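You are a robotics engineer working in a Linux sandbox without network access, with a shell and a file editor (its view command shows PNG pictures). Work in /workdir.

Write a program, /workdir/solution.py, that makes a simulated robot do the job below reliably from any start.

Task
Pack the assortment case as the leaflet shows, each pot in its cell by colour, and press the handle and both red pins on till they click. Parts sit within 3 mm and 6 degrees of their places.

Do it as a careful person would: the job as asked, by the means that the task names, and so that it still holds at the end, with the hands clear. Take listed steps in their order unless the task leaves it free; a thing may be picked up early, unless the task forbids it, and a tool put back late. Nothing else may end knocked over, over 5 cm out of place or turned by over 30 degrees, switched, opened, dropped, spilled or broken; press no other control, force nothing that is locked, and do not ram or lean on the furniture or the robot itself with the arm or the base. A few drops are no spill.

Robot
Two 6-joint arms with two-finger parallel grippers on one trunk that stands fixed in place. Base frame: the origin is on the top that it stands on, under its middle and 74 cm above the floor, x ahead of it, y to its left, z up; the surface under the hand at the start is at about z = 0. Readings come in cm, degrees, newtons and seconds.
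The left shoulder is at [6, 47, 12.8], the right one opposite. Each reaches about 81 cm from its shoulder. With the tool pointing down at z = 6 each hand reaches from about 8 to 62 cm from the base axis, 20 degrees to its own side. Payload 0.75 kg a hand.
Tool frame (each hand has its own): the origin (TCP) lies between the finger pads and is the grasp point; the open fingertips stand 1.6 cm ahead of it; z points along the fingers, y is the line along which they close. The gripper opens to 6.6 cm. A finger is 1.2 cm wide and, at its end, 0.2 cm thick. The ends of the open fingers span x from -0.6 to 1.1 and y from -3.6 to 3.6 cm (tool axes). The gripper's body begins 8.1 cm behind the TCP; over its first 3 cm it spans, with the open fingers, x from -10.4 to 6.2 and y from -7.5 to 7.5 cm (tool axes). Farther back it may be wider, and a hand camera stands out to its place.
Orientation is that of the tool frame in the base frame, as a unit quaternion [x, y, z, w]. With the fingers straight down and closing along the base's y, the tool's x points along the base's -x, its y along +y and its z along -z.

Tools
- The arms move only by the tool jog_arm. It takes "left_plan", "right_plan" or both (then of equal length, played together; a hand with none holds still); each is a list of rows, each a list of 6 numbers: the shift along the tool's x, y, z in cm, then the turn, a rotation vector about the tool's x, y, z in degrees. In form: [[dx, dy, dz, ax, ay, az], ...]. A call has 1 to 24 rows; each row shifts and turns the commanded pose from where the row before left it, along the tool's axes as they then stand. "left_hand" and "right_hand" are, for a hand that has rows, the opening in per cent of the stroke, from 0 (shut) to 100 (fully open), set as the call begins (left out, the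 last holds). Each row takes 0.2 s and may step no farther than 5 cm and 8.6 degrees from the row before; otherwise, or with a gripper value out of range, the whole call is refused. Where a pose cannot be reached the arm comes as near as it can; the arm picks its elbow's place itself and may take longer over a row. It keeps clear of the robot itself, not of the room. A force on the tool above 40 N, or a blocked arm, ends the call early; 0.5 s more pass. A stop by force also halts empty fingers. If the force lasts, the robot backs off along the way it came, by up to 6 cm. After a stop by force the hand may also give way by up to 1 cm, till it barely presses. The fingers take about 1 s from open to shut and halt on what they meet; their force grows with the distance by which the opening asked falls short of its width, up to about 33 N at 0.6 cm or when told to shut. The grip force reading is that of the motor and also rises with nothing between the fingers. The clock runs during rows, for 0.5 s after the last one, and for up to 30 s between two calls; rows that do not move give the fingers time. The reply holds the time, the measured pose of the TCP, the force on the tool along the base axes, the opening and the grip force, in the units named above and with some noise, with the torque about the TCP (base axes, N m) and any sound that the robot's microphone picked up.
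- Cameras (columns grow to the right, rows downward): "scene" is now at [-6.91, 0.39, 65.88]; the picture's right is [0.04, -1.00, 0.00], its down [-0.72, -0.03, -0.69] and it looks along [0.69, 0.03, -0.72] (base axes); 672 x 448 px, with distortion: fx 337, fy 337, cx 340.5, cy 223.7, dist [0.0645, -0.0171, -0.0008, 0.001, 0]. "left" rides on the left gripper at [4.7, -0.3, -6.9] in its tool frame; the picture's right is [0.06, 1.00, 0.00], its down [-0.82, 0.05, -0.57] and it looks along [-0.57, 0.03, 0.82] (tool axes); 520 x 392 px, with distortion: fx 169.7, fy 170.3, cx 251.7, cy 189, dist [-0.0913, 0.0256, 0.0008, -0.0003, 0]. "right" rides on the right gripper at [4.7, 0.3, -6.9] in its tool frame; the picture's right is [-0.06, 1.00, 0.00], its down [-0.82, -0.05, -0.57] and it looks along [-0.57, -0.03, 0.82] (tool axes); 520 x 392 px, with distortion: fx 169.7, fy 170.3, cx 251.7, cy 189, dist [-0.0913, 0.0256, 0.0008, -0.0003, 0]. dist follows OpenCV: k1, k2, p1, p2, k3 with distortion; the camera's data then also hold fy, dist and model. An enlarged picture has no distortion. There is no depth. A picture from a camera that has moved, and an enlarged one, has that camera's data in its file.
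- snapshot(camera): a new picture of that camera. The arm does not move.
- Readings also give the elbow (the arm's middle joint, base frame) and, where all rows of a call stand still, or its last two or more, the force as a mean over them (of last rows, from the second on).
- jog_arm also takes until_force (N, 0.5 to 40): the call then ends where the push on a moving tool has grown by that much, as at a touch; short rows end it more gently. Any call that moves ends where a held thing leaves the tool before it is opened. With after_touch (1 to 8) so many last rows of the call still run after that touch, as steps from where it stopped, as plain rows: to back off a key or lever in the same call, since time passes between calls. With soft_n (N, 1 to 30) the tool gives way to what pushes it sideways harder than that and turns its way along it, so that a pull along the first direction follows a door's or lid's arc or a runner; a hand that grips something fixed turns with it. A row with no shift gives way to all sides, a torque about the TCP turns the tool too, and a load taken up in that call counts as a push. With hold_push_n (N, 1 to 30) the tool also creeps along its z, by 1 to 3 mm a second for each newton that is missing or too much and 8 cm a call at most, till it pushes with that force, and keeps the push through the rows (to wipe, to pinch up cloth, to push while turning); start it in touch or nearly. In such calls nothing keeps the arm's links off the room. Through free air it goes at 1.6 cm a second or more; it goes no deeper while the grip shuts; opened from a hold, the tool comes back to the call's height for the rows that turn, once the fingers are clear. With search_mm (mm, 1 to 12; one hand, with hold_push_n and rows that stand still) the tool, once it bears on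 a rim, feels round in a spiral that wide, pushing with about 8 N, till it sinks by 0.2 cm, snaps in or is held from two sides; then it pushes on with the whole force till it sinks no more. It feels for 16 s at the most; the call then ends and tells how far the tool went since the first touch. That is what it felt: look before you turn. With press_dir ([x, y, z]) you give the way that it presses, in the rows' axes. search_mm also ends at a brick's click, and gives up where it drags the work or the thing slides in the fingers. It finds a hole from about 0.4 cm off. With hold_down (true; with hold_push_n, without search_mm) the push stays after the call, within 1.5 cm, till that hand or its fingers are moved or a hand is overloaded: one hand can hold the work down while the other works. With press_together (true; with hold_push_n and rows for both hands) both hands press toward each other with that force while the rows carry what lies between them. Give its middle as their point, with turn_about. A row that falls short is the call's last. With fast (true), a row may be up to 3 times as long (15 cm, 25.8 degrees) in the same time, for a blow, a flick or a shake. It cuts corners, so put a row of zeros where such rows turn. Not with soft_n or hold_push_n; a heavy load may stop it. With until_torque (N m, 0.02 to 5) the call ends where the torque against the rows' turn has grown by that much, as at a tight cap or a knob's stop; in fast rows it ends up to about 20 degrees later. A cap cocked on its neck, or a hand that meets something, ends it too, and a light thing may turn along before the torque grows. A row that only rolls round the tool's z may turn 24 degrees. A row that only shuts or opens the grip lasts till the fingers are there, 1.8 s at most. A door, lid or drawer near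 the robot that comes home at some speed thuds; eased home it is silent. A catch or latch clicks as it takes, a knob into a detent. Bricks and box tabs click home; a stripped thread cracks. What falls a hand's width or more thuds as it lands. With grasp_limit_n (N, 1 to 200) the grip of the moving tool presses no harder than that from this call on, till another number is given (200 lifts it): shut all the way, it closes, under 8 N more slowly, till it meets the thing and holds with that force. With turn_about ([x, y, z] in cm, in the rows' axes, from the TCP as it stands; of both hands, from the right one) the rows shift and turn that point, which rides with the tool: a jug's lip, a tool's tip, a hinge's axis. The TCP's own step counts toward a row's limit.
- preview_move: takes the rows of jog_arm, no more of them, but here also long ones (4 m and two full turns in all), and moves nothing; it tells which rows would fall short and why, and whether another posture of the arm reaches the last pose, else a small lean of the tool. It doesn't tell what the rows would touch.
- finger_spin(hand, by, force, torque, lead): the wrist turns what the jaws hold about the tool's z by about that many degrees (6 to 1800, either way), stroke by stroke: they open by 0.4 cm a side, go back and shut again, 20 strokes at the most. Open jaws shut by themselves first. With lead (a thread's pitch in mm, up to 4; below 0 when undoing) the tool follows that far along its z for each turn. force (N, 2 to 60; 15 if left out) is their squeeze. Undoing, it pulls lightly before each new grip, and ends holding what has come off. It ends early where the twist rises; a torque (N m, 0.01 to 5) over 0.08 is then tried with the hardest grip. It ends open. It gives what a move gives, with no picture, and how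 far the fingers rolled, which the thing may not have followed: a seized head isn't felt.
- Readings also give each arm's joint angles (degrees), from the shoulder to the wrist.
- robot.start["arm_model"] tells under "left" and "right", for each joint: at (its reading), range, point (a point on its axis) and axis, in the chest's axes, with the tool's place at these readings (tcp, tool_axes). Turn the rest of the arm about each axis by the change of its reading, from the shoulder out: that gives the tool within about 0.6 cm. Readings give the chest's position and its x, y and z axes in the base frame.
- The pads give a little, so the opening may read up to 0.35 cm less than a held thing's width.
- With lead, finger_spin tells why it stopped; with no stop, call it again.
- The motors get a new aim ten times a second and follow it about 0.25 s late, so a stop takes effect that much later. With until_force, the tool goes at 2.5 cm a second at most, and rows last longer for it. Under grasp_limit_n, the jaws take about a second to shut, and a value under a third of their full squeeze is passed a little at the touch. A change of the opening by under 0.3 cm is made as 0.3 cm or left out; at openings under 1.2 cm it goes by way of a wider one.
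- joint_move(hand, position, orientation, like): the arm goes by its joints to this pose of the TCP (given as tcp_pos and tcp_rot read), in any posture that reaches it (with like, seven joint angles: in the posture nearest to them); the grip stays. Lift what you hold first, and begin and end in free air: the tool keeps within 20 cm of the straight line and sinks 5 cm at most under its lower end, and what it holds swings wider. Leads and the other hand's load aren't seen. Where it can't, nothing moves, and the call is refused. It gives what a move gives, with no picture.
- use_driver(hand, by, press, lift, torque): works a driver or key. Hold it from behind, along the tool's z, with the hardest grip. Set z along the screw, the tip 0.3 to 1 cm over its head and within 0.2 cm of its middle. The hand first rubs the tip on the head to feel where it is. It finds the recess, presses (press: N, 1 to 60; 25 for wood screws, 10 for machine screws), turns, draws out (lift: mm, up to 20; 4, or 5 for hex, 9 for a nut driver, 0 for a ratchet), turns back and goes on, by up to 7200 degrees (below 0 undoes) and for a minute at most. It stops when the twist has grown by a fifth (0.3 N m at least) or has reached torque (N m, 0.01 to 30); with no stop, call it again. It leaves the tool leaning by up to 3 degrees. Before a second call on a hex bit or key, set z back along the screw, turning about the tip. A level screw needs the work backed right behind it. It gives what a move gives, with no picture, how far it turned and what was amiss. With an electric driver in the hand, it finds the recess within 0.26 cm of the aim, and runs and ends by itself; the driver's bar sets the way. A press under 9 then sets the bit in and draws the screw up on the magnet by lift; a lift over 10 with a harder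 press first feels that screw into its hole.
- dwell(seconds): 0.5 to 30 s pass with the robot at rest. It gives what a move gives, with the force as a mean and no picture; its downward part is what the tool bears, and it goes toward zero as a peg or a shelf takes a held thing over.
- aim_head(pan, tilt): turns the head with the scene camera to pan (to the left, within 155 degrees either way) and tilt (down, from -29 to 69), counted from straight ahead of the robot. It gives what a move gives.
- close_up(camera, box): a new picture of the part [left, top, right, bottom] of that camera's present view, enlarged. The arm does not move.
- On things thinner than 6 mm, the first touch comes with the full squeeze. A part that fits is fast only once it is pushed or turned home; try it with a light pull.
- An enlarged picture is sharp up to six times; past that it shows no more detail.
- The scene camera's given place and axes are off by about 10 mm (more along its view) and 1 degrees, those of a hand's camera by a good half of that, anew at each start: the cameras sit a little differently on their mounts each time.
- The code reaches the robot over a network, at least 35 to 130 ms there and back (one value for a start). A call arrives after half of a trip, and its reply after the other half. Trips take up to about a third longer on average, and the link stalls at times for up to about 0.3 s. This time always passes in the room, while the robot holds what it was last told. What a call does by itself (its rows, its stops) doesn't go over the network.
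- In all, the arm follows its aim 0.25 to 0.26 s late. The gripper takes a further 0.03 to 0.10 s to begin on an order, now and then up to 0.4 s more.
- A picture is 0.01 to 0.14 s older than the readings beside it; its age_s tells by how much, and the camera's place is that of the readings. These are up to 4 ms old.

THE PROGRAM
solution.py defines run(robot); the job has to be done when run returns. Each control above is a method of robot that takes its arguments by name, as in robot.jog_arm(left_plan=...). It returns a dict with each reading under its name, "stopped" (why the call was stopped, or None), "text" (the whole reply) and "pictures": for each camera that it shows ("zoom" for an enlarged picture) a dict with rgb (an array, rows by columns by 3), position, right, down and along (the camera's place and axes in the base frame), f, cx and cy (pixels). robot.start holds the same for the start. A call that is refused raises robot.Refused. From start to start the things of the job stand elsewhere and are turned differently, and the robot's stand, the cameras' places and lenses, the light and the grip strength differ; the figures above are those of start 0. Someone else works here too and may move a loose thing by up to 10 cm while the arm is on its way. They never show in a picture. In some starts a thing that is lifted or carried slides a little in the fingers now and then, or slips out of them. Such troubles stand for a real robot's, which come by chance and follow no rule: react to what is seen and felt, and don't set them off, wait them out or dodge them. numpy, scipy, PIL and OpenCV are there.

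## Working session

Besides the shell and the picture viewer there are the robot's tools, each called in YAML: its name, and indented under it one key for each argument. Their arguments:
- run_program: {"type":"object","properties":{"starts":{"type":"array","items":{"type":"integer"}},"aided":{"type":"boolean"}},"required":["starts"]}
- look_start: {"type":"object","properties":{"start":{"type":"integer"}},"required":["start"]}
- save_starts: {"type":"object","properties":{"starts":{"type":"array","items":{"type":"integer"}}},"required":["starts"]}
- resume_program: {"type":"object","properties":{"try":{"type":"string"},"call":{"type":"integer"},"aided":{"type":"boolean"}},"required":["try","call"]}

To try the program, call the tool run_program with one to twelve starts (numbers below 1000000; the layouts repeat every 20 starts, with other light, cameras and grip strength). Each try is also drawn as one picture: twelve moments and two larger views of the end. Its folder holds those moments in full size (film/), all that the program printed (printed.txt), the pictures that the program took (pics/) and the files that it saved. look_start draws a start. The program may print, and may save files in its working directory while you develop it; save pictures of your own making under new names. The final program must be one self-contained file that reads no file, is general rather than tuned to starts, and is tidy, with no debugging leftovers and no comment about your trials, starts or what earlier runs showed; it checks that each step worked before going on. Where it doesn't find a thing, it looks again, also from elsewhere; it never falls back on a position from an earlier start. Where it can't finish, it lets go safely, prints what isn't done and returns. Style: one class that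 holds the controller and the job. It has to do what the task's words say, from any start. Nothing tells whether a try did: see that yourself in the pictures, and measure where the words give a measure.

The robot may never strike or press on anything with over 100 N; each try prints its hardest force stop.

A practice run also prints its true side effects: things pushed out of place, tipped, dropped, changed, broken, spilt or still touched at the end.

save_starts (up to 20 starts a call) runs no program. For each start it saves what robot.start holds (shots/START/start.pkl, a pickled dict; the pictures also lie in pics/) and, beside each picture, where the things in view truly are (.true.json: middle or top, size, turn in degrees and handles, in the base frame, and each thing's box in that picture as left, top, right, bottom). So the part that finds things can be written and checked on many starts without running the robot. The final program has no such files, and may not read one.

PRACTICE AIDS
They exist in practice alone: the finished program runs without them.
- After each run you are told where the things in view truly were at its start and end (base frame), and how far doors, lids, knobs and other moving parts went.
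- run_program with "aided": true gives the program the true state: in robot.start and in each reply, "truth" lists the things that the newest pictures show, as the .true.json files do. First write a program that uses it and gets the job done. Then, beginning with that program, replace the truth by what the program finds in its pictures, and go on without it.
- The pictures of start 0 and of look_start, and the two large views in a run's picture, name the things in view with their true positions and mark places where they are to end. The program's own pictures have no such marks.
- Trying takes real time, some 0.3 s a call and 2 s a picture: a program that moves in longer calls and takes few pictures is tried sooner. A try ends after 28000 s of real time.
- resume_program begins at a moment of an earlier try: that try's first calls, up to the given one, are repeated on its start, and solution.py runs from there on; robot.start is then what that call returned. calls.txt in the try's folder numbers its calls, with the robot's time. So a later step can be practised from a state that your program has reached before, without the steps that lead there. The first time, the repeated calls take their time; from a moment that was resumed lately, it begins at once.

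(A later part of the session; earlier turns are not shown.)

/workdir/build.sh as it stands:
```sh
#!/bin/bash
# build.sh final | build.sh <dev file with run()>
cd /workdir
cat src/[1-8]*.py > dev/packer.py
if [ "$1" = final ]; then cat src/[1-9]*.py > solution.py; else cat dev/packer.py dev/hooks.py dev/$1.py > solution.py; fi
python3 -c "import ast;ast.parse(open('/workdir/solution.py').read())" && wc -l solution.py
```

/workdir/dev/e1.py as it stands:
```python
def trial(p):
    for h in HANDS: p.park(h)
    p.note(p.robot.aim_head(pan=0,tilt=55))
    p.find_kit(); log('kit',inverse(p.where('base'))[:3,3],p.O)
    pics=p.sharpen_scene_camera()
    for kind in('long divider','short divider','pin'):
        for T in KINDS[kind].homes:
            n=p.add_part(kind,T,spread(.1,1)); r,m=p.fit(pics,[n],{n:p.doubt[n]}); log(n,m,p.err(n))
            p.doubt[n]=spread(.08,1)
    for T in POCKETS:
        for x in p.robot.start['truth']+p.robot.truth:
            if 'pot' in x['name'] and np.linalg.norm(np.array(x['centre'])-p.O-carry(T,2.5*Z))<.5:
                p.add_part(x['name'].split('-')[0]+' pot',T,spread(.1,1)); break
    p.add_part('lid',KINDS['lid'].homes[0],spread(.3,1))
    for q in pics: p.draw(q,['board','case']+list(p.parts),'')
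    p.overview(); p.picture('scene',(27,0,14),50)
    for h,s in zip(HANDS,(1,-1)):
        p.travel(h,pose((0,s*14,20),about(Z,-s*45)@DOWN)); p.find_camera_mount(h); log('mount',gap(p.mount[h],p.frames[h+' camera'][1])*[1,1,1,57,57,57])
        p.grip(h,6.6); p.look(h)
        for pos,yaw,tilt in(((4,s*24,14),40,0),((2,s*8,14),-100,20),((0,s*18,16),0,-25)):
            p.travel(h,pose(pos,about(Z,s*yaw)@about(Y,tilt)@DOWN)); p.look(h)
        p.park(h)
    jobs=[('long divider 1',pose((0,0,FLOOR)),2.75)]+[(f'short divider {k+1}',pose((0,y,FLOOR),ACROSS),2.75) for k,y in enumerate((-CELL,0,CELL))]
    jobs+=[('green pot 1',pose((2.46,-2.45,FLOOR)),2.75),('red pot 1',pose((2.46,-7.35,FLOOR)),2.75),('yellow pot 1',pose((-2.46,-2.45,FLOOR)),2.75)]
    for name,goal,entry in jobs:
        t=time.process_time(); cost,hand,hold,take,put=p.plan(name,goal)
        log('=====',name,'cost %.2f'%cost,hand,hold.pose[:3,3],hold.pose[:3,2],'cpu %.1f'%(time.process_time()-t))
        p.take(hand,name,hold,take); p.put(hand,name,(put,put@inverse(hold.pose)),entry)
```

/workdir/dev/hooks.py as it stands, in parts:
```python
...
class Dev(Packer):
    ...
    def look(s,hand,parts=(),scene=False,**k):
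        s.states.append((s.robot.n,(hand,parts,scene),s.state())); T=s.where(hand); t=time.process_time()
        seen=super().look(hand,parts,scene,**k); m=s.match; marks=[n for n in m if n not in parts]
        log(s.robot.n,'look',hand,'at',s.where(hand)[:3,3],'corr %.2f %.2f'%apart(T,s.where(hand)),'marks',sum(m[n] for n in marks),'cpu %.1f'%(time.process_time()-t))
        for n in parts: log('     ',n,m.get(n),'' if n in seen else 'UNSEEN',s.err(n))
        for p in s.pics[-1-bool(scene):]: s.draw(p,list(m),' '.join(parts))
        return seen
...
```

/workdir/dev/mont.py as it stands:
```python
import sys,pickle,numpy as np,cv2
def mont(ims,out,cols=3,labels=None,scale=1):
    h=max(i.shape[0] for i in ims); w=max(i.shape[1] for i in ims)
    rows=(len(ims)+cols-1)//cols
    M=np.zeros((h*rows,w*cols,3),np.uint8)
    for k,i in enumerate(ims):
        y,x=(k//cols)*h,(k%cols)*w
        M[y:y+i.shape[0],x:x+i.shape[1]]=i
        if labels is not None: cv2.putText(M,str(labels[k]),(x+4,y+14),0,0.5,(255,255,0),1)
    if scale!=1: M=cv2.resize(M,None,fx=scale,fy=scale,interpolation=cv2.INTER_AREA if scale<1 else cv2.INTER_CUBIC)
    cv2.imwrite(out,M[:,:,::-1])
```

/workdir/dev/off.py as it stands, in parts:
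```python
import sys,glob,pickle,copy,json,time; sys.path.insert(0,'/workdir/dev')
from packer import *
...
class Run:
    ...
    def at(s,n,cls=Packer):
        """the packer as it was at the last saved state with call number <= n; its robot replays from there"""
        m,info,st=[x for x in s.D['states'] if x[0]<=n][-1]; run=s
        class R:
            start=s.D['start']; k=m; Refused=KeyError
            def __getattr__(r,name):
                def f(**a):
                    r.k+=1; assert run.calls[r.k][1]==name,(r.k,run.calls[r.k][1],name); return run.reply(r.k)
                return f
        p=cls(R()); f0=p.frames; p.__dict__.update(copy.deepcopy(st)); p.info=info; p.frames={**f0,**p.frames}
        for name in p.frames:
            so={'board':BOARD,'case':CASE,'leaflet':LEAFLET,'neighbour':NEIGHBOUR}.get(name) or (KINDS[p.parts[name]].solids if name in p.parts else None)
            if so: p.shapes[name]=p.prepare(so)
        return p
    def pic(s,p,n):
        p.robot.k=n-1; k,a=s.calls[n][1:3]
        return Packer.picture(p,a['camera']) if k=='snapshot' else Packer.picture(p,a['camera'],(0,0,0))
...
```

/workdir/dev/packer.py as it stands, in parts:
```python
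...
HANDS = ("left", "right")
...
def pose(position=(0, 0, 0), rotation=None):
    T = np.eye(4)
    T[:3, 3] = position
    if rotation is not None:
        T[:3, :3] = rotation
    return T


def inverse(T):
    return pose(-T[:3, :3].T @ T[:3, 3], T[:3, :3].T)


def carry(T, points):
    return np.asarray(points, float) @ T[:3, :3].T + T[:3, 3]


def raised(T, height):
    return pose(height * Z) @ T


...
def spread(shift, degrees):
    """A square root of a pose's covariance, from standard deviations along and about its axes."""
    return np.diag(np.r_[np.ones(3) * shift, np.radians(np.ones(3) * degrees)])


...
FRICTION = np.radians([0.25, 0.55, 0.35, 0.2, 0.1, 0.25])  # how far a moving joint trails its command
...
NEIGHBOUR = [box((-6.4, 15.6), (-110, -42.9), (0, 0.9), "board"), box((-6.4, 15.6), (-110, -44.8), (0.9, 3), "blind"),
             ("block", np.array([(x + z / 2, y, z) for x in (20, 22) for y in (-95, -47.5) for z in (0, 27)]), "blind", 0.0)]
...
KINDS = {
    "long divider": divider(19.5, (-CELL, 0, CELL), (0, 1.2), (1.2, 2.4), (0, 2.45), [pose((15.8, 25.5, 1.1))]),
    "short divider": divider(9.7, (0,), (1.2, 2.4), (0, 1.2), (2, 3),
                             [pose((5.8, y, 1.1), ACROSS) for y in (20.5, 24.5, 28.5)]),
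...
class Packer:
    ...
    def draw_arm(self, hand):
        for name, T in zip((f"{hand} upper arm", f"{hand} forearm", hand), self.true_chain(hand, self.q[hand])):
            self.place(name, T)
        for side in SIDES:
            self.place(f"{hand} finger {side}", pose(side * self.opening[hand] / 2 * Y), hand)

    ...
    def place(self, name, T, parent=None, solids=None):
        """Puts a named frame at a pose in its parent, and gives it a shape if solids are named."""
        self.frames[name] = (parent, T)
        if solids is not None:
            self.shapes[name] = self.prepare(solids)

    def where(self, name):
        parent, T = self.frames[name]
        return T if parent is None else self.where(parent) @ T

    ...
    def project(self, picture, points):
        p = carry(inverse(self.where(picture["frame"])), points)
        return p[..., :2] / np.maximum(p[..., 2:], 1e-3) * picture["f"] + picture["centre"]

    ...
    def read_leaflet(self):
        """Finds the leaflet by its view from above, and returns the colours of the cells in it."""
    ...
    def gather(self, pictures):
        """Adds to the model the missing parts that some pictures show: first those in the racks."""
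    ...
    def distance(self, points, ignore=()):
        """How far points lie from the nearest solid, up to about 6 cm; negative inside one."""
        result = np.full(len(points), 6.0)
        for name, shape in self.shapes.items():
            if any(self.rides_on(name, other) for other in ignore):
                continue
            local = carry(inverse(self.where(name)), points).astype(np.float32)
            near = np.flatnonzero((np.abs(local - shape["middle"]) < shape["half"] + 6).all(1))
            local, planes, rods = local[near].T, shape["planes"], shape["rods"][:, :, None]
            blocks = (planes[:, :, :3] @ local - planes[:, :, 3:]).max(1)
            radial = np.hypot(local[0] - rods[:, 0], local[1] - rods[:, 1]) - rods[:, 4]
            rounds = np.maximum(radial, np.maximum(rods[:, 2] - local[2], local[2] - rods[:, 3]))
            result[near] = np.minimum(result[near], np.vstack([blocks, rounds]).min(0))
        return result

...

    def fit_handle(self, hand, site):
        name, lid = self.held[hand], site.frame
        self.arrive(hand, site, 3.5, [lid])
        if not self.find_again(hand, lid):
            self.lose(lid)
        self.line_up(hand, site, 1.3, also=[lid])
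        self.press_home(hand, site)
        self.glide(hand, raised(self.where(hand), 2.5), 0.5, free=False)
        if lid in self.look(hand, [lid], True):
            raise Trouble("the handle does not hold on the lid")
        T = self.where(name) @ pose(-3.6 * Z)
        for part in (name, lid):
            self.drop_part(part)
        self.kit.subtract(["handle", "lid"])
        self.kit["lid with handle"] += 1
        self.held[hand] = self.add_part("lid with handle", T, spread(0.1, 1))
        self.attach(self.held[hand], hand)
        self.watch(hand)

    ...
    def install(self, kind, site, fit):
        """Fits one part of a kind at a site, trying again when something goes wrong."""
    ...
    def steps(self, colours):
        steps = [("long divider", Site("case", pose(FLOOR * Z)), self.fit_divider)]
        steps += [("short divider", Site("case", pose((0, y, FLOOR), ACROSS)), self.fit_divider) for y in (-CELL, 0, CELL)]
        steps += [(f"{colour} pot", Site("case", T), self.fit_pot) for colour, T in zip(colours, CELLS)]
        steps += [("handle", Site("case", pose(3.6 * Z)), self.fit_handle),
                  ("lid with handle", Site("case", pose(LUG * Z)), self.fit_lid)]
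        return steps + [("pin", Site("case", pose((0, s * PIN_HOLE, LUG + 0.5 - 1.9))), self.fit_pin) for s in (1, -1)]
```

```bash
cd /workdir; cat > dev/mock.py <<'E'
import sys,inspect as I; sys.path.insert(0,'/workdir/dev')
from off import *
class M(Packer):
    def send(s,hand,commands,**o):
        s.rows+=len(commands); s.q[hand]=np.array(commands[-1]); s.draw_arm(hand); return True
    def get_in_step(s,h): pass
    def grip(s,h,o): s.opening[h]=o if o>0 else s.grasp[h].width-.1; s.draw_arm(h)
    def look(s,h,parts=(),scene=False):
        s.npic+=1+bool(scene)
        for n in parts: s.doubt[n]=spread(.05,.5)
        return [] if I.stack()[1].function=='fit_handle' else list(parts)
    def bear_down(s,*a): s.clicked=True; return True
    def report(s,t): print('   TROUBLE',t); raise SystemExit if s.stop else t
    def route(s,name,site):
        t=time.process_time(); r=super().route(name,site)
        if name not in s.held.values() or not r.final:
            tl=lambda T:'%.0f'%np.degrees(np.arccos(-T[2,2]))
            print('  ',name,'%.1f'%r.cost,r.hand,'pick',tl(r.pick) if r.pick is not None else '-','meet %s %s'%(tl(r.meeting[0]@r.grasp.pose),tl(r.meeting[0]@r.meeting[1].pose)) if r.meeting else ('put ' if r.final else 'spare ')+tl(s.where(r.site.frame)@r.site.pose@r.grasp.pose),'cpu %.1f'%(time.process_time()-t)) if s.verbose or not r.final or r.cost>2 else 0
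        return r
for a in sys.argv[1:]:
    s,dy=(a+':0').split(':')[:2]
    r=Run('008_start'+s); p=r.at(99,M); ks=sorted(r.files); p.place('neighbour',pose(),None,NEIGHBOUR); p.verbose=0; p.stop=0
    p.robot.k=ks[6]-1; colours=p.read_leaflet(); pics=[r.pic(p,k) for k in ks[4:6]]
    p.kit.update({'long divider':1,'short divider':3,'red pot':2,'yellow pot':2,'green pot':2,'blue pot':2,'pin':2,'handle':1,'lid':1})
    p.picture=lambda cam,pt,w: min(pics,key=lambda q:np.linalg.norm(p.project(q,pt)-(336,224))); p.gather(pics)
    for n in p.parts:
        T=p.where(n); low=carry(T,p.shapes[n]['edges'][:,:3])[:,2].min()
        if low<0: p.place(n,raised(T,-low))
    p.place('base',pose(-float(dy)*Y)@p.where('base')); p.rows=p.npic=0
    for h in HANDS: p.lag[h]*=0; p.lag_doubt[h]*=0; p.draw_arm(h)
    packer.FRICTION[:]=1e-9
    print('==',a,inverse(p.where('base'))[:3,3]); t=time.time()
    for st in p.steps(colours):
        try: p.install(*st)
        except Trouble as e: import traceback; print('FAILED',st[0],[f.name for f in traceback.extract_tb(e.__traceback__)]); break
    print('   rows',p.rows,'pics',p.npic,'t %.0f'%(time.time()-t))
E
time python3 dev/mock.py 1 7 9
```

```text
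== 1 [29.5  3.5  0. ]
   TROUBLE there is no place to look from
FAILED long divider ['<module>', 'install', 'report', 'install', 'fit_divider', 'inspect', 'viewpoint']
   rows 127 pics 8 t 1
== 7 [30.5 -6.5  0. ]
   TROUBLE there is no place to look from
FAILED long divider ['<module>', 'install', 'report', 'install', 'fit_divider', 'inspect', 'viewpoint']
   rows 129 pics 8 t 0
== 9 [27.35  9.55  0.  ]
   TROUBLE there is no place to look from
FAILED long divider ['<module>', 'install', 'report', 'install', 'fit_divider', 'inspect', 'viewpoint']
   rows 128 pics 8 t 1
real	0m13.577s
user	0m19.148s
sys	0m0.635s
```

```bash
cd /workdir; sed -i 's/up to about 6 cm/up to about 7 cm/; s/result = np.full(len(points), 6.0)/result = np.full(len(points), 7.0)/; s/shape\["half"\] + 6)/shape["half"] + 7)/' src/50_plan.py; cat src/[1-8]*.py > dev/packer.py;  time python3 dev/mock.py 1 7 9
```

```text
== 1 [29.5  3.5  0. ]
   red pot 2 4.3 right pick 2 meet 37 54 cpu 1.6
   red pot 2 4.3 right pick - meet 34 57 cpu 1.0
   handle 1 5.7 left pick 3 meet 43 47 cpu 0.3
   handle 1 5.7 left pick - meet 47 60 cpu 0.2
   pin 1 3.1 right pick 29 put 30 cpu 0.2
   rows 2203 pics 182 t 8
== 7 [30.5 -6.5  0. ]
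   short divider 1 7.5 left pick 35 meet 31 28 cpu 0.5
   short divider 1 5.2 left pick - meet 20 28 cpu 0.3
   red pot 2 4.5 right pick 8 meet 42 34 cpu 1.5
   red pot 2 4.2 right pick - meet 49 26 cpu 1.0
   handle 1 5.4 left pick 2 meet 37 53 cpu 0.3
   handle 1 4.9 left pick - meet 39 51 cpu 0.3
   rows 2518 pics 189 t 8
== 9 [27.35  9.55  0.  ]
   blue pot 1 4.0 right pick 40 put 40 cpu 0.8
   red pot 2 4.3 right pick 5 meet 51 26 cpu 1.5
   red pot 2 4.2 right pick - meet 40 36 cpu 1.1
   blue pot 2 4.4 right pick 2 meet 48 44 cpu 1.6
   blue pot 2 4.3 right pick - meet 49 42 cpu 1.1
   handle 1 6.6 left pick 4 meet 33 59 cpu 0.3
   handle 1 6.0 left pick - meet 31 59 cpu 0.2
   rows 2585 pics 191 t 11
real	0m37.406s
user	0m42.779s
sys	0m0.758s
```

```bash
cd /workdir; ./build.sh e3
```

```text
1697 solution.py
```

run_program:
  starts: [0,1,2,9]
  aided: true

```text
start 0: the program crashed; ended at 780 s after 345 calls; force stops 0; side effects: none; picture: runs/009_start0/film.png
truly, at the start (base frame, cm): long divider middle [47.0, 28.5, 2.3], turned -90.0 degrees; short divider middle [37.0, 31.5, 2.3], turned 0.0 degrees; short divider middle [37.0, 27.5, 2.3], turned 0.0 degrees; short divider middle [37.0, 23.5, 2.3], turned 0.0 degrees; blue-lidded pot middle [39.0, -21.5, 3.6], turned -90.0 degrees; yellow-lidded pot middle [32.6, -15.3, 3.6], turned -90.0 degrees; green-lidded pot middle [45.4, -21.5, 3.6], turned -90.0 degrees; red-lidded pot middle [32.6, -27.7, 3.6], turned -90.0 degrees; red-lidded pot middle [52.8, -35.6, 1.6], turned -156.0 degrees; blue-lidded pot middle [39.0, -27.7, 3.6], turned -90.0 degrees; yellow-lidded pot middle [32.6, -21.5, 3.6], turned -90.0 degrees; green-lidded pot middle [39.0, -15.3, 3.6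], turned -90.0 degrees; clear case lid middle [44.0, 3.0, 3.2], turned -90.0 degrees; black case handle middle [27.0, 27.5, 2.7], turned -90.0 degrees; red locking pin middle [26.5, -18.7, 4.4], turned -90.0 degrees; red locking pin middle [26.5, -24.3, 4.4], turned -90.0 degrees
truly, at the end (base frame, cm): long divider middle [40.6, 31.0, 2.3], turned -104.0 degrees; short divider middle [31.7, 36.4, 2.3], turned -14.0 degrees; short divider middle [30.7, 32.5, 2.3], turned -14.0 degrees; short divider middle [29.8, 28.6, 2.3], turned -14.0 degrees; blue-lidded pot middle [21.1, -15.6, 3.6], turned -104.0 degrees; yellow-lidded pot middle [12.5, -3.3, 2.5], turned 92.0 degrees; green-lidded pot middle [27.3, -17.1, 3.6], turned -104.0 degrees; red-lidded pot middle [13.4, -20.1, 3.6], turned -104.0 degrees; red-lidded pot middle [52.8, -35.6, 1.6], turned -156.0 degrees; blue-lidded pot middle [19.6, -21.7, 3.6], turned -104.0 degrees; yellow-lidded pot middle [14.9, -14.1, 3.6], turned -104.0 degrees; green-lidded pot middle [23.8, -4.8, 2.5], turned 74.0 degrees; clear case lid middle [18.9, 60.7, 2.3], turned 156.0 degrees; black case handle middle [18.9, 60.7, 5.4], turned -24.0 degrees; red locking pin middle [9.6, -9.9, 4.4], turned -104.0 degrees; red locking pin middle [8.2, -15.4, 4.4], turned -104.0 degrees
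88 TROUBLE the handle 1 does not click
98 TROUBLE the handle 1 is not where it should be
141 TROUBLE the handle 1 is not where it should be
185 TROUBLE the handle 1 is not where it should be
230 TROUBLE the handle 1 is not where it should be
273 TROUBLE no handle can be found
309 TROUBLE no handle can be found
345 TROUBLE no handle can be found
GAVE UP the handle could not be fitted
Traceback (most recent call last):
  File "solution.py", line 1690, in run
    log('END calls',p.robot.n,'sim t',p.robot.t,'real',round(time.time()-t),'cpu',round(time.process_time())); p.save()
                                                                                                               ~~~~~~^^
  File "solution.py", line 1685, in save
    pickle.dump(dict(states=s.states,calls=s.robot.calls,start={k:v for k,v in s.robot.start.items()}),open('dev.pkl','wb'))
    ~~~~~~~~~~~^^^^^^^^^^^^^^^^^^^^^^^^^^^^^^^^^^^^^^^^^^^^^^^^^^^^^^^^^^^^^^^^^^^^^^^^^^^^^^^^^^^^^^^^^^^^^^^^^^^^^^^^^^^^^
_pickle.PicklingError: Can't pickle <class '<run_path>.Site'>: import of module '<run_path>' failed

start 1: the program crashed; ended at 638 s after 283 calls; force stops 1, the hardest at 42 N; side effects: ac lid is still touched; picture: runs/009_start1/film.png
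truly, at the start (base frame, cm): long divider middle [47.0, 28.5, 2.3], turned -90.0 degrees; short divider middle [37.0, 31.5, 2.3], turned 0.0 degrees; short divider middle [37.0, 27.5, 2.3], turned 0.0 degrees; short divider middle [37.0, 23.5, 2.3], turned 0.0 degrees; blue-lidded pot middle [39.0, -21.5, 3.6], turned -90.0 degrees; yellow-lidded pot middle [32.6, -15.3, 3.6], turned -90.0 degrees; green-lidded pot middle [45.4, -21.5, 3.6], turned -90.0 degrees; red-lidded pot middle [32.6, -27.7, 3.6], turned -90.0 degrees; red-lidded pot middle [54.0, -31.7, 1.6], turned 79.0 degrees; blue-lidded pot middle [39.0, -27.7, 3.6], turned -90.0 degrees; yellow-lidded pot middle [32.6, -21.5, 3.6], turned -90.0 degrees; green-lidded pot middle [39.0, -15.3, 3.6], turned -90.0 degrees; clear case lid middle [44.0, 3.0, 3.2], turned -90.0 degrees; black case handle middle [26.6, 35.5, 1.7], turned 142.0 degrees; red locking pin middle [26.5, -18.7, 4.4], turned -90.0 degrees; red locking pin middle [26.5, -24.3, 4.4], turned -90.0 degrees
truly, at the end (base frame, cm): long divider middle [47.0, 28.5, 2.3], turned -90.0 degrees; short divider middle [37.0, 31.5, 2.3], turned 0.0 degrees; short divider middle [37.0, 27.5, 2.3], turned 0.0 degrees; short divider middle [37.0, 23.5, 2.3], turned 0.0 degrees; blue-lidded pot middle [39.0, -21.5, 3.6], turned -90.0 degrees; yellow-lidded pot middle [32.6, -15.3, 3.6], turned -90.0 degrees; green-lidded pot middle [45.4, -21.5, 3.6], turned -90.0 degrees; red-lidded pot middle [32.6, -27.7, 3.6], turned -90.0 degrees; red-lidded pot middle [54.0, -31.7, 1.6], turned 79.0 degrees; blue-lidded pot middle [39.0, -27.7, 3.6], turned -90.0 degrees; yellow-lidded pot middle [32.6, -21.5, 3.6], turned -90.0 degrees; green-lidded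 pot middle [39.0, -15.3, 3.6], turned -90.0 degrees; clear case lid middle [24.9, -47.3, 7.9], turned 159.0 degrees; black case handle middle [25.8, -47.1, 10.9], turned -20.0 degrees; red locking pin middle [26.5, -18.7, 4.4], turned -90.0 degrees; red locking pin middle [26.5, -24.3, 4.4], turned -90.0 degrees
119 TROUBLE the handle 1 is not where it should be
163 TROUBLE no handle can be found
199 TROUBLE no handle can be found
242 TROUBLE the handle 1 is not where it should be
283 TROUBLE the handle 1 is out of reach
283 TROUBLE the handle 1 is out of reach
283 TROUBLE the handle 1 is out of reach
283 TROUBLE the handle 1 is out of reach
GAVE UP the handle could not be fitted
Traceback (most recent call last):
  File "solution.py", line 1690, in run
    log('END calls',p.robot.n,'sim t',p.robot.t,'real',round(time.time()-t),'cpu',round(time.process_time())); p.save()
                                                                                                               ~~~~~~^^
  File "solution.py", line 1685, in save
    pickle.dump(dict(states=s.states,calls=s.robot.calls,start={k:v for k,v in s.robot.start.items()}),open('dev.pkl','wb'))
    ~~~~~~~~~~~^^^^^^^^^^^^^^^^^^^^^^^^^^^^^^^^^^^^^^^^^^^^^^^^^^^^^^^^^^^^^^^^^^^^^^^^^^^^^^^^^^^^^^^^^^^^^^^^^^^^^^^^^^^^^
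_pickle.PicklingError: Can't pickle <class '<run_path>.Site'>: import of module '<run_path>' failed

start 2: the program crashed; ended at 754 s after 363 calls; force stops 0; side effects: ac lid is still touched; picture: runs/009_start2/film.png
truly, at the start (base frame, cm): long divider middle [42.0, 28.5, 2.3], turned -90.0 degrees; short divider middle [32.0, 31.5, 2.3], turned 0.0 degrees; short divider middle [32.0, 27.5, 2.3], turned 0.0 degrees; short divider middle [32.0, 23.5, 2.3], turned 0.0 degrees; blue-lidded pot middle [34.0, -21.5, 3.6], turned -90.0 degrees; yellow-lidded pot middle [27.6, -15.3, 3.6], turned -90.0 degrees; green-lidded pot middle [40.4, -21.5, 3.6], turned -90.0 degrees; red-lidded pot middle [27.5, -37.2, 2.0], turned -156.0 degrees; red-lidded pot middle [41.0, -36.7, 1.6], turned -3.0 degrees; blue-lidded pot middle [34.0, -27.7, 3.6], turned -90.0 degrees; yellow-lidded pot middle [27.6, -21.5, 3.6], turned -90.0 degrees; green-lidded pot middle [34.0, -15.3, 3.6], turned -90.0 degrees; clear case lid middle [39.0, 3.0, 3.2], turned -90.0 degrees; black case handle middle [16.9, 32.0, 1.8], turned -93.0 degrees; red locking pin middle [21.5, -18.7, 4.4], turned -90.0 degrees; red locking pin middle [21.5, -24.3, 4.4], turned -90.0 degrees
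truly, at the end (base frame, cm): long divider middle [42.0, 28.5, 2.3], turned -90.0 degrees; short divider middle [32.0, 31.5, 2.3], turned 0.0 degrees; short divider middle [32.0, 27.5, 2.3], turned 0.0 degrees; short divider middle [32.0, 23.5, 2.3], turned 0.0 degrees; blue-lidded pot middle [34.0, -21.5, 3.6], turned -90.0 degrees; yellow-lidded pot middle [27.6, -15.3, 3.6], turned -90.0 degrees; green-lidded pot middle [40.4, -21.5, 3.6], turned -90.0 degrees; red-lidded pot middle [25.3, -36.1, 1.6], turned 1.0 degrees; red-lidded pot middle [41.0, -36.7, 1.6], turned -3.0 degrees; blue-lidded pot middle [34.0, -27.7, 3.6], turned -90.0 degrees; yellow-lidded pot middle [27.6, -21.5, 3.6], turned -90.0 degrees; green-lidded pot middle [34.0, -15.3, 3.6], turned -90.0 degrees; clear case lid middle [27.2, -43.6, 7.1], turned 9.0 degrees; black case handle middle [28.2, -43.2, 10.1], turned 9.0 degrees; red locking pin middle [21.5, -18.7, 4.4], turned -90.0 degrees; red locking pin middle [21.5, -24.3, 4.4], turned -90.0 degrees
127 TROUBLE the handle 1 does not click
153 TROUBLE the handle 1 does not click
181 TROUBLE the handle 1 does not click
191 TROUBLE the lid 1 is not where it should be
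237 TROUBLE the handle 1 is not where it should be
285 TROUBLE the handle 1 is not where it should be
327 TROUBLE no handle can be found
363 TROUBLE no handle can be found
GAVE UP the handle could not be fitted
Traceback (most recent call last):
  File "solution.py", line 1690, in run
    log('END calls',p.robot.n,'sim t',p.robot.t,'real',round(time.time()-t),'cpu',round(time.process_time())); p.save()
                                                                                                               ~~~~~~^^
  File "solution.py", line 1685, in save
    pickle.dump(dict(states=s.states,calls=s.robot.calls,start={k:v for k,v in s.robot.start.items()}),open('dev.pkl','wb'))
    ~~~~~~~~~~~^^^^^^^^^^^^^^^^^^^^^^^^^^^^^^^^^^^^^^^^^^^^^^^^^^^^^^^^^^^^^^^^^^^^^^^^^^^^^^^^^^^^^^^^^^^^^^^^^^^^^^^^^^^^^
_pickle.PicklingError: Can't pickle <class '<run_path>.Site'>: import of module '<run_path>' failed

start 9: the program crashed; ended at 279 s after 173 calls; force stops 10, the hardest at 49 N; side effects: ac handle is still touched; picture: runs/009_start9/film.png
truly, at the start (base frame, cm): long divider middle [42.0, 33.5, 2.3], turned -90.0 degrees; short divider middle [32.0, 36.5, 2.3], turned 0.0 degrees; short divider middle [32.0, 32.5, 2.3], turned 0.0 degrees; short divider middle [32.0, 28.5, 2.3], turned 0.0 degrees; blue-lidded pot middle [34.0, -16.5, 3.6], turned -90.0 degrees; yellow-lidded pot middle [27.6, -10.3, 3.6], turned -90.0 degrees; green-lidded pot middle [40.4, -16.5, 3.6], turned -90.0 degrees; red-lidded pot middle [30.0, -32.3, 2.0], turned 134.0 degrees; red-lidded pot middle [43.1, -27.5, 3.4], turned -88.0 degrees; blue-lidded pot middle [37.3, -31.5, 1.6], turned 175.0 degrees; yellow-lidded pot middle [27.6, -16.5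, 3.6], turned -90.0 degrees; green-lidded pot middle [34.0, -10.3, 3.6], turned -90.0 degrees; clear case lid middle [39.0, 8.0, 3.2], turned -90.0 degrees; black case handle middle [21.3, 36.3, 1.7], turned 164.0 degrees; red locking pin middle [21.5, -13.7, 4.4], turned -90.0 degrees; red locking pin middle [21.5, -19.3, 4.4], turned -90.0 degrees
truly, at the end (base frame, cm): long divider middle [42.0, 33.5, 2.3], turned -90.0 degrees; short divider middle [32.0, 36.5, 2.3], turned 0.0 degrees; short divider middle [32.0, 32.5, 2.3], turned 0.0 degrees; short divider middle [32.0, 28.5, 2.3], turned 0.0 degrees; blue-lidded pot middle [34.0, -16.5, 3.6], turned -90.0 degrees; yellow-lidded pot middle [27.6, -10.3, 3.6], turned -90.0 degrees; green-lidded pot middle [40.4, -16.5, 3.6], turned -90.0 degrees; red-lidded pot middle [43.1, -27.5, 3.4], turned -88.0 degrees; green-lidded pot middle [34.0, -10.3, 3.6], turned -90.0 degrees; clear case lid middle [15.7, 2.0, 4.1], turned -87.0 degrees; black case handle middle [14.6, 2.0, 14.7], turned -89.0 degrees; red locking pin middle [21.5, -13.7, 4.4], turned -90.0 degrees; red locking pin middle [21.5, -19.3, 4.4], turned -90.0 degrees; assortment case middle [26.2, 8.0, 2.4], turned -90.0 degrees; assortment work board middle [32.0, 8.0, 1.5], turned -90.0 degrees; assortment case leaflet middle [57.9, 2.8, 13.3], turned -92.0 degrees
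121 TROUBLE the handle 1 does not click
148 TROUBLE the handle 1 does not click
167 TROUBLE the handle 1 does not go down
170 TROUBLE the handle 1 is out of reach
173 TROUBLE the handle 1 is out of reach
173 TROUBLE the handle 1 is out of reach
173 TROUBLE the handle 1 is out of reach
173 TROUBLE the handle 1 is out of reach
GAVE UP the handle could not be fitted
Traceback (most recent call last):
  File "solution.py", line 1690, in run
    log('END calls',p.robot.n,'sim t',p.robot.t,'real',round(time.time()-t),'cpu',round(time.process_time())); p.save()
                                                                                                               ~~~~~~^^
  File "solution.py", line 1685, in save
    pickle.dump(dict(states=s.states,calls=s.robot.calls,start={k:v for k,v in s.robot.start.items()}),open('dev.pkl','wb'))
    ~~~~~~~~~~~^^^^^^^^^^^^^^^^^^^^^^^^^^^^^^^^^^^^^^^^^^^^^^^^^^^^^^^^^^^^^^^^^^^^^^^^^^^^^^^^^^^^^^^^^^^^^^^^^^^^^^^^^^^^^
_pickle.PicklingError: Can't pickle <class '<run_path>.Site'>: import of module '<run_path>' failed
```

```bash
cd /workdir; sed -n '/=====/,/^ *100 /p' runs/009_start0/log.txt | cut -c1-170 | head -90
```

```text
===== handle [0.  0.  3.6] call 52 t 105.4
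ROUTE handle 1 0.81 left [0.  0.  2.9] [ 0.    0.17 -0.98] final cpu 0.0
53 grip left 3.2 -> 3.23 0.1
55 travel left [-4.03 24.2   9.56] err [-0.01 -0.   -0.32] q [-48.  10. 108.  10.  70.  42.]
56 look left at [-4.1  24.18  9.2 ] corr 0.08 0.22 marks [621 727] cpu 0.2
      handle 1 [53 58]  est-true [-0.04 -0.03 -0.16] true [-4.2 24.5  2.7] yaw -90.0/90.1 tilt 0/0.5
57 glide left err [ 0.08 -0.15  0.06] 0.39 F [0.2, 0.3, 2.8] w 3.23
58 look left at [-4.1  23.91  6.24] corr 0.03 0.04 marks [483 562] cpu 0.1
      handle 1 [48 53]  est-true [-0.04 -0.03 -0.2 ] true [-4.2 24.5  2.7] yaw -90.0/90.2 tilt 0/0.4
59 glide left err [ 0.03 -0.06  0.05] 0.44 F [1.0, -0.9, 2.3] w 3.23
59 settle 0 from [ 0.03 -0.06  0.05] to [ 0.03 -0.06  0.05] 0.44
60 grip left 0 -> 1.5 33.1
61 glide left err [-0.12  0.18 -0.12] 0.35 F [-0.1, 1.1, -3.2] w 1.5
63 look left at [-4.29 24.24  7.77] corr 0.03 0.16 marks [724 909] cpu 0.3
      handle 1 [ 79 100]  est-true [ 0.04  0.   -0.  ] true [-4.3 24.7  6.1] yaw -89.0/90.9 tilt 0/1.9
ROUTE handle 1 0.56 left [-0.01 -0.03  2.73] [-0.02  0.15 -0.99] final cpu 0.0
66 travel left [12.83  0.48 11.46] err [-0.14 -0.07  0.37] q [ -48.   56.   31.   -3.   86. -136.]
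68 look left at [12.47  0.22 11.78] corr 0.28 0.09 marks [446 678] cpu 0.3
      handle 1 [100 115]  est-true [ 0.14  0.04 -0.09] true [12.4 -0.2 10.1] yaw 90.0/-89.8 tilt 1/2.8
      lid 1 [188 214]  est-true [ 0.03 -0.   -0.11] true [12.8  0.   3.2] yaw -90.0/90.0 tilt 0/0.4
70 look left at [12.46  0.26 11.78] corr 0.05 0.11 marks [ 992 1261] cpu 0.2
      lid 1 [162 184]  est-true [ 0.04  0.   -0.11] true [12.8  0.   3.2] yaw -90.0/90.0 tilt 0/0.4
71 glide left err [-0.16 -0.12  0.19] 0.57 F [0.8, -1.3, 1.3] w 1.5
73 look left at [12.63  0.28  9.49] corr 0.04 0.16 marks [471 753] cpu 0.3
      handle 1 [118 139]  est-true [ 0.06  0.02 -0.19] true [12.6 -0.2  7.9] yaw 90.0/-90.1 tilt 1/1.5
      lid 1 [168 180]  est-true [ 0.05 -0.   -0.12] true [12.8  0.   3.2] yaw -90.0/90.1 tilt 0/0.3
75 settle 2 from [-0.21 -0.16  0.18] to [ 0.05  0.06 -0.21] 0.46
76 glide left err [ 0.11 -0.12  0.26] 0.43 F [-3.1, 4.2, 1.8] w 1.5
77 bear 2 moved [-0.03  0.04 -0.03] F [-6.2, 7.5, 3.4] w 1.5 
78 bear 5 moved [ 0.   -0.01 -0.09] F [-0.1, 0.5, 8.6] w 1.5 
78 lowered to [0.15 0.04 0.51]
79 bear 9 moved [ 0.03 -0.02 -0.  ] F [1.9, -1.7, 11.4] w 1.5 
80 bear 14 moved [-0.02 -0.01 -0.08] F [3.1, -4.8, 17.6] w 1.5 
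   81 jog_arm stopped None ['heard: snap']
81 bear 19 moved [-0.07  0.04 -0.04] F [3.5, -5.3, 24.2] w 1.5 
82 bear 24 moved [-0.    0.   -0.01] F [-5.0, 3.2, 24.6] w 1.5 
83 bear 29 moved [-0.    0.   -0.01] F [-1.7, 0.1, 28.8] w 1.5 
84 bear 33 moved [-0.    0.   -0.01] F [-2.6, 1.6, 30.7] w 1.5 
88 look left at [12.85  0.45  7.93] corr 0.04 0.04 marks [468 759] cpu 0.3
      handle 1 [124 145]  est-true [ 0.09  0.03 -0.08] true [12.8  0.   6.3] yaw 90.0/-89.9 tilt 0/2.0
88 !!!! TROUBLE the handle 1 does not click
91 glide left err [-0.03 -0.06 -0.38] 0.38 F [-9.9, 9.5, -4.1] w 1.5
ROUTE handle 1 4.92 left [ 0.02 -0.04  2.75] [ 0.05  0.14 -0.99] spare cpu 0.1
94 travel left [-12.02  -1.92   6.51] err [ 1.75 -0.47  3.16] q [-75.  42.  60.   9.  82.  14.]
96 look left at [-10.2   -2.42   9.68] corr 0.08 0.14 marks 0 cpu 0.6
      handle 1 [17 58] UNSEEN est-true [ 0.07  0.78 -1.35] true [-10.2  -2.9   9.3] yaw -80.0/92.6 tilt 0/4.9
98 look left at [-10.17  -2.42   9.65] corr 0.04 0.04 marks 0 cpu 0.6
      handle 1 [12 50] UNSEEN est-true [ 0.11  0.77 -1.28] true [-10.2  -2.9   9.2] yaw -80.0/92.6 tilt 1/4.9
98 !!!! TROUBLE the handle 1 is not where it should be
101 glide left err [-0.41  0.17 -1.92] 2.45 F [-0.2, 0.0, -5.0] w 1.19
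103 travel left [-10.   48.5  20. ] err [ 0.12 -0.05 -0.33] q [ 14. -26. 117.   3.  90.  18.]
106 gather: missing ['handle'] cpu 1.5
107 gather: missing ['handle'] cpu 0.6
108 grip left 6.6 -> 6.6 0.0
109 travel left [-1.36 34.73 15.59] err [ 0.02 -0.09 -0.08] q [-17. -14. 119.  -5.  63.  19.]
110 look left at [-1.34 34.65 15.51] corr 0.01 0.12 marks [ 68 741] cpu 0.3
111 gather: missing ['handle'] cpu 0.9
112 travel left [-10.   48.5  20. ] err [ 0.02 -0.05 -0.03] q [ 14. -27. 117.   3.  90.  17.]
113 travel right [ -1.36 -34.73  15.59] err [-0.09 -0.09 -0.26] q [ 27.  -9. 116.   9.  62.  -5.]
114 look right at [ -1.48 -34.77  15.32] corr 0.06 0.10 marks [ 37 792] cpu 0.4
115 gather: missing ['handle'] cpu 0.5
116 travel right [-10.  -51.5  20. ] err [0.1  0.02 0.12] q [ -8. -27. 118.   4.  91.  -8.]
118 travel left [-5.36 14.73 15.59] err [-0.18 -0.01 -0.18] q [-59.   4. 103.   7.  60. -27.]
119 look left at [-5.5  14.73 15.41] corr 0.05 0.10 marks [ 58 990] cpu 0.4
120 gather: missing ['handle'] cpu 0.5
122 travel left [-10.   48.5  20. ] err [0.05 0.07 0.04] q [ 14. -27. 117.   3.  90.  17.]
124 travel right [ -5.36 -14.73  15.59] err [-0.02 -0.14 -0.15] q [60. 13. 93. -1. 63. 32.]
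125 look right at [ -5.38 -14.83  15.43] corr 0.04 0.09 marks [ 38 997] cpu 0.4
126 gather: missing ['handle'] cpu 0.8
128 travel right [-10.  -51.5  20. ] err [0.08 0.12 0.06] q [ -8. -27. 118.   4.  92.  -8.]
130 travel left [-2.52 18.35 16.9 ] err [-0.17  0.04 -0.04] q [-49.  19.  82.   3.  95. 103.]
131 look left at [-2.66 18.36 16.86] corr 0.04 0.18 marks [ 19 460] cpu 0.3
132 gather: missing [] cpu 0.6
     new handle 1 est-true [ -6.11 -55.52  -3.84] true [-12.3  57.7   5.4] yaw -24.0/-96.6 tilt 0/109.1
134 travel left [-10.   48.5  20. ] err [0.13 0.06 0.14] q [ 15. -27. 117.   3.  90.  18.]
ROUTE handle 1 5.33 right [ 0.3 -3.6  1.8] [-0.97  0.26  0.  ] meet cpu 0.4
   meet at [-11.41   3.65  16.13] giver z [-0.42  0.55 -0.72] taker z [ 0.7  -0.4  -0.59] [0.  0.  2.9] [-0.   -0.34 -0.94]
135 grip right 5.2 -> 5.2 0.0
137 travel right [-20.8   -1.     7.87] err [ 0.08 -0.05  0.41] q [ 91.  38.  71. -17.  70.  11.]
139 look right at [-20.75  -1.05   8.23] corr 0.06 0.09 marks 0 cpu 0.5
      handle 1 [ 11 107] UNSEEN est-true [ -6.11 -55.52  -3.84] true [-12.3  57.7   5.4] yaw -24.0/-96.6 tilt 0/109.1
141 look right at [-20.75  -1.05   8.23] corr 0.00 0.00 marks 0 cpu 0.5
      handle 1 [ 10 108] UNSEEN est-true [ -6.11 -55.52  -3.84] true [-12.3  57.7   5.4] yaw -24.0/-96.6 tilt 0/109.1
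141 !!!! TROUBLE the handle 1 is not where it should be
144 glide right err [ 0.23 -0.19 -0.53] 0.88 F [0.9, 0.8, -3.8] w 5.2
146 travel right [-10.  -51.5  20. ] err [-0.02  0.04 -0.09] q [ -8. -27. 118.   4.  91.  -8.]
149 gather: missing ['handle'] cpu 1.6
150 gather: missing ['handle'] cpu 0.5
151 travel left [-1.36 34.73 15.59] err [-0.19 -0.   -0.15] q [-17. -15. 120.  -5.  63.  18.]
152 look left at [-1.53 34.74 15.4 ] corr 0.05 0.06 marks [ 51 689] cpu 0.3
```

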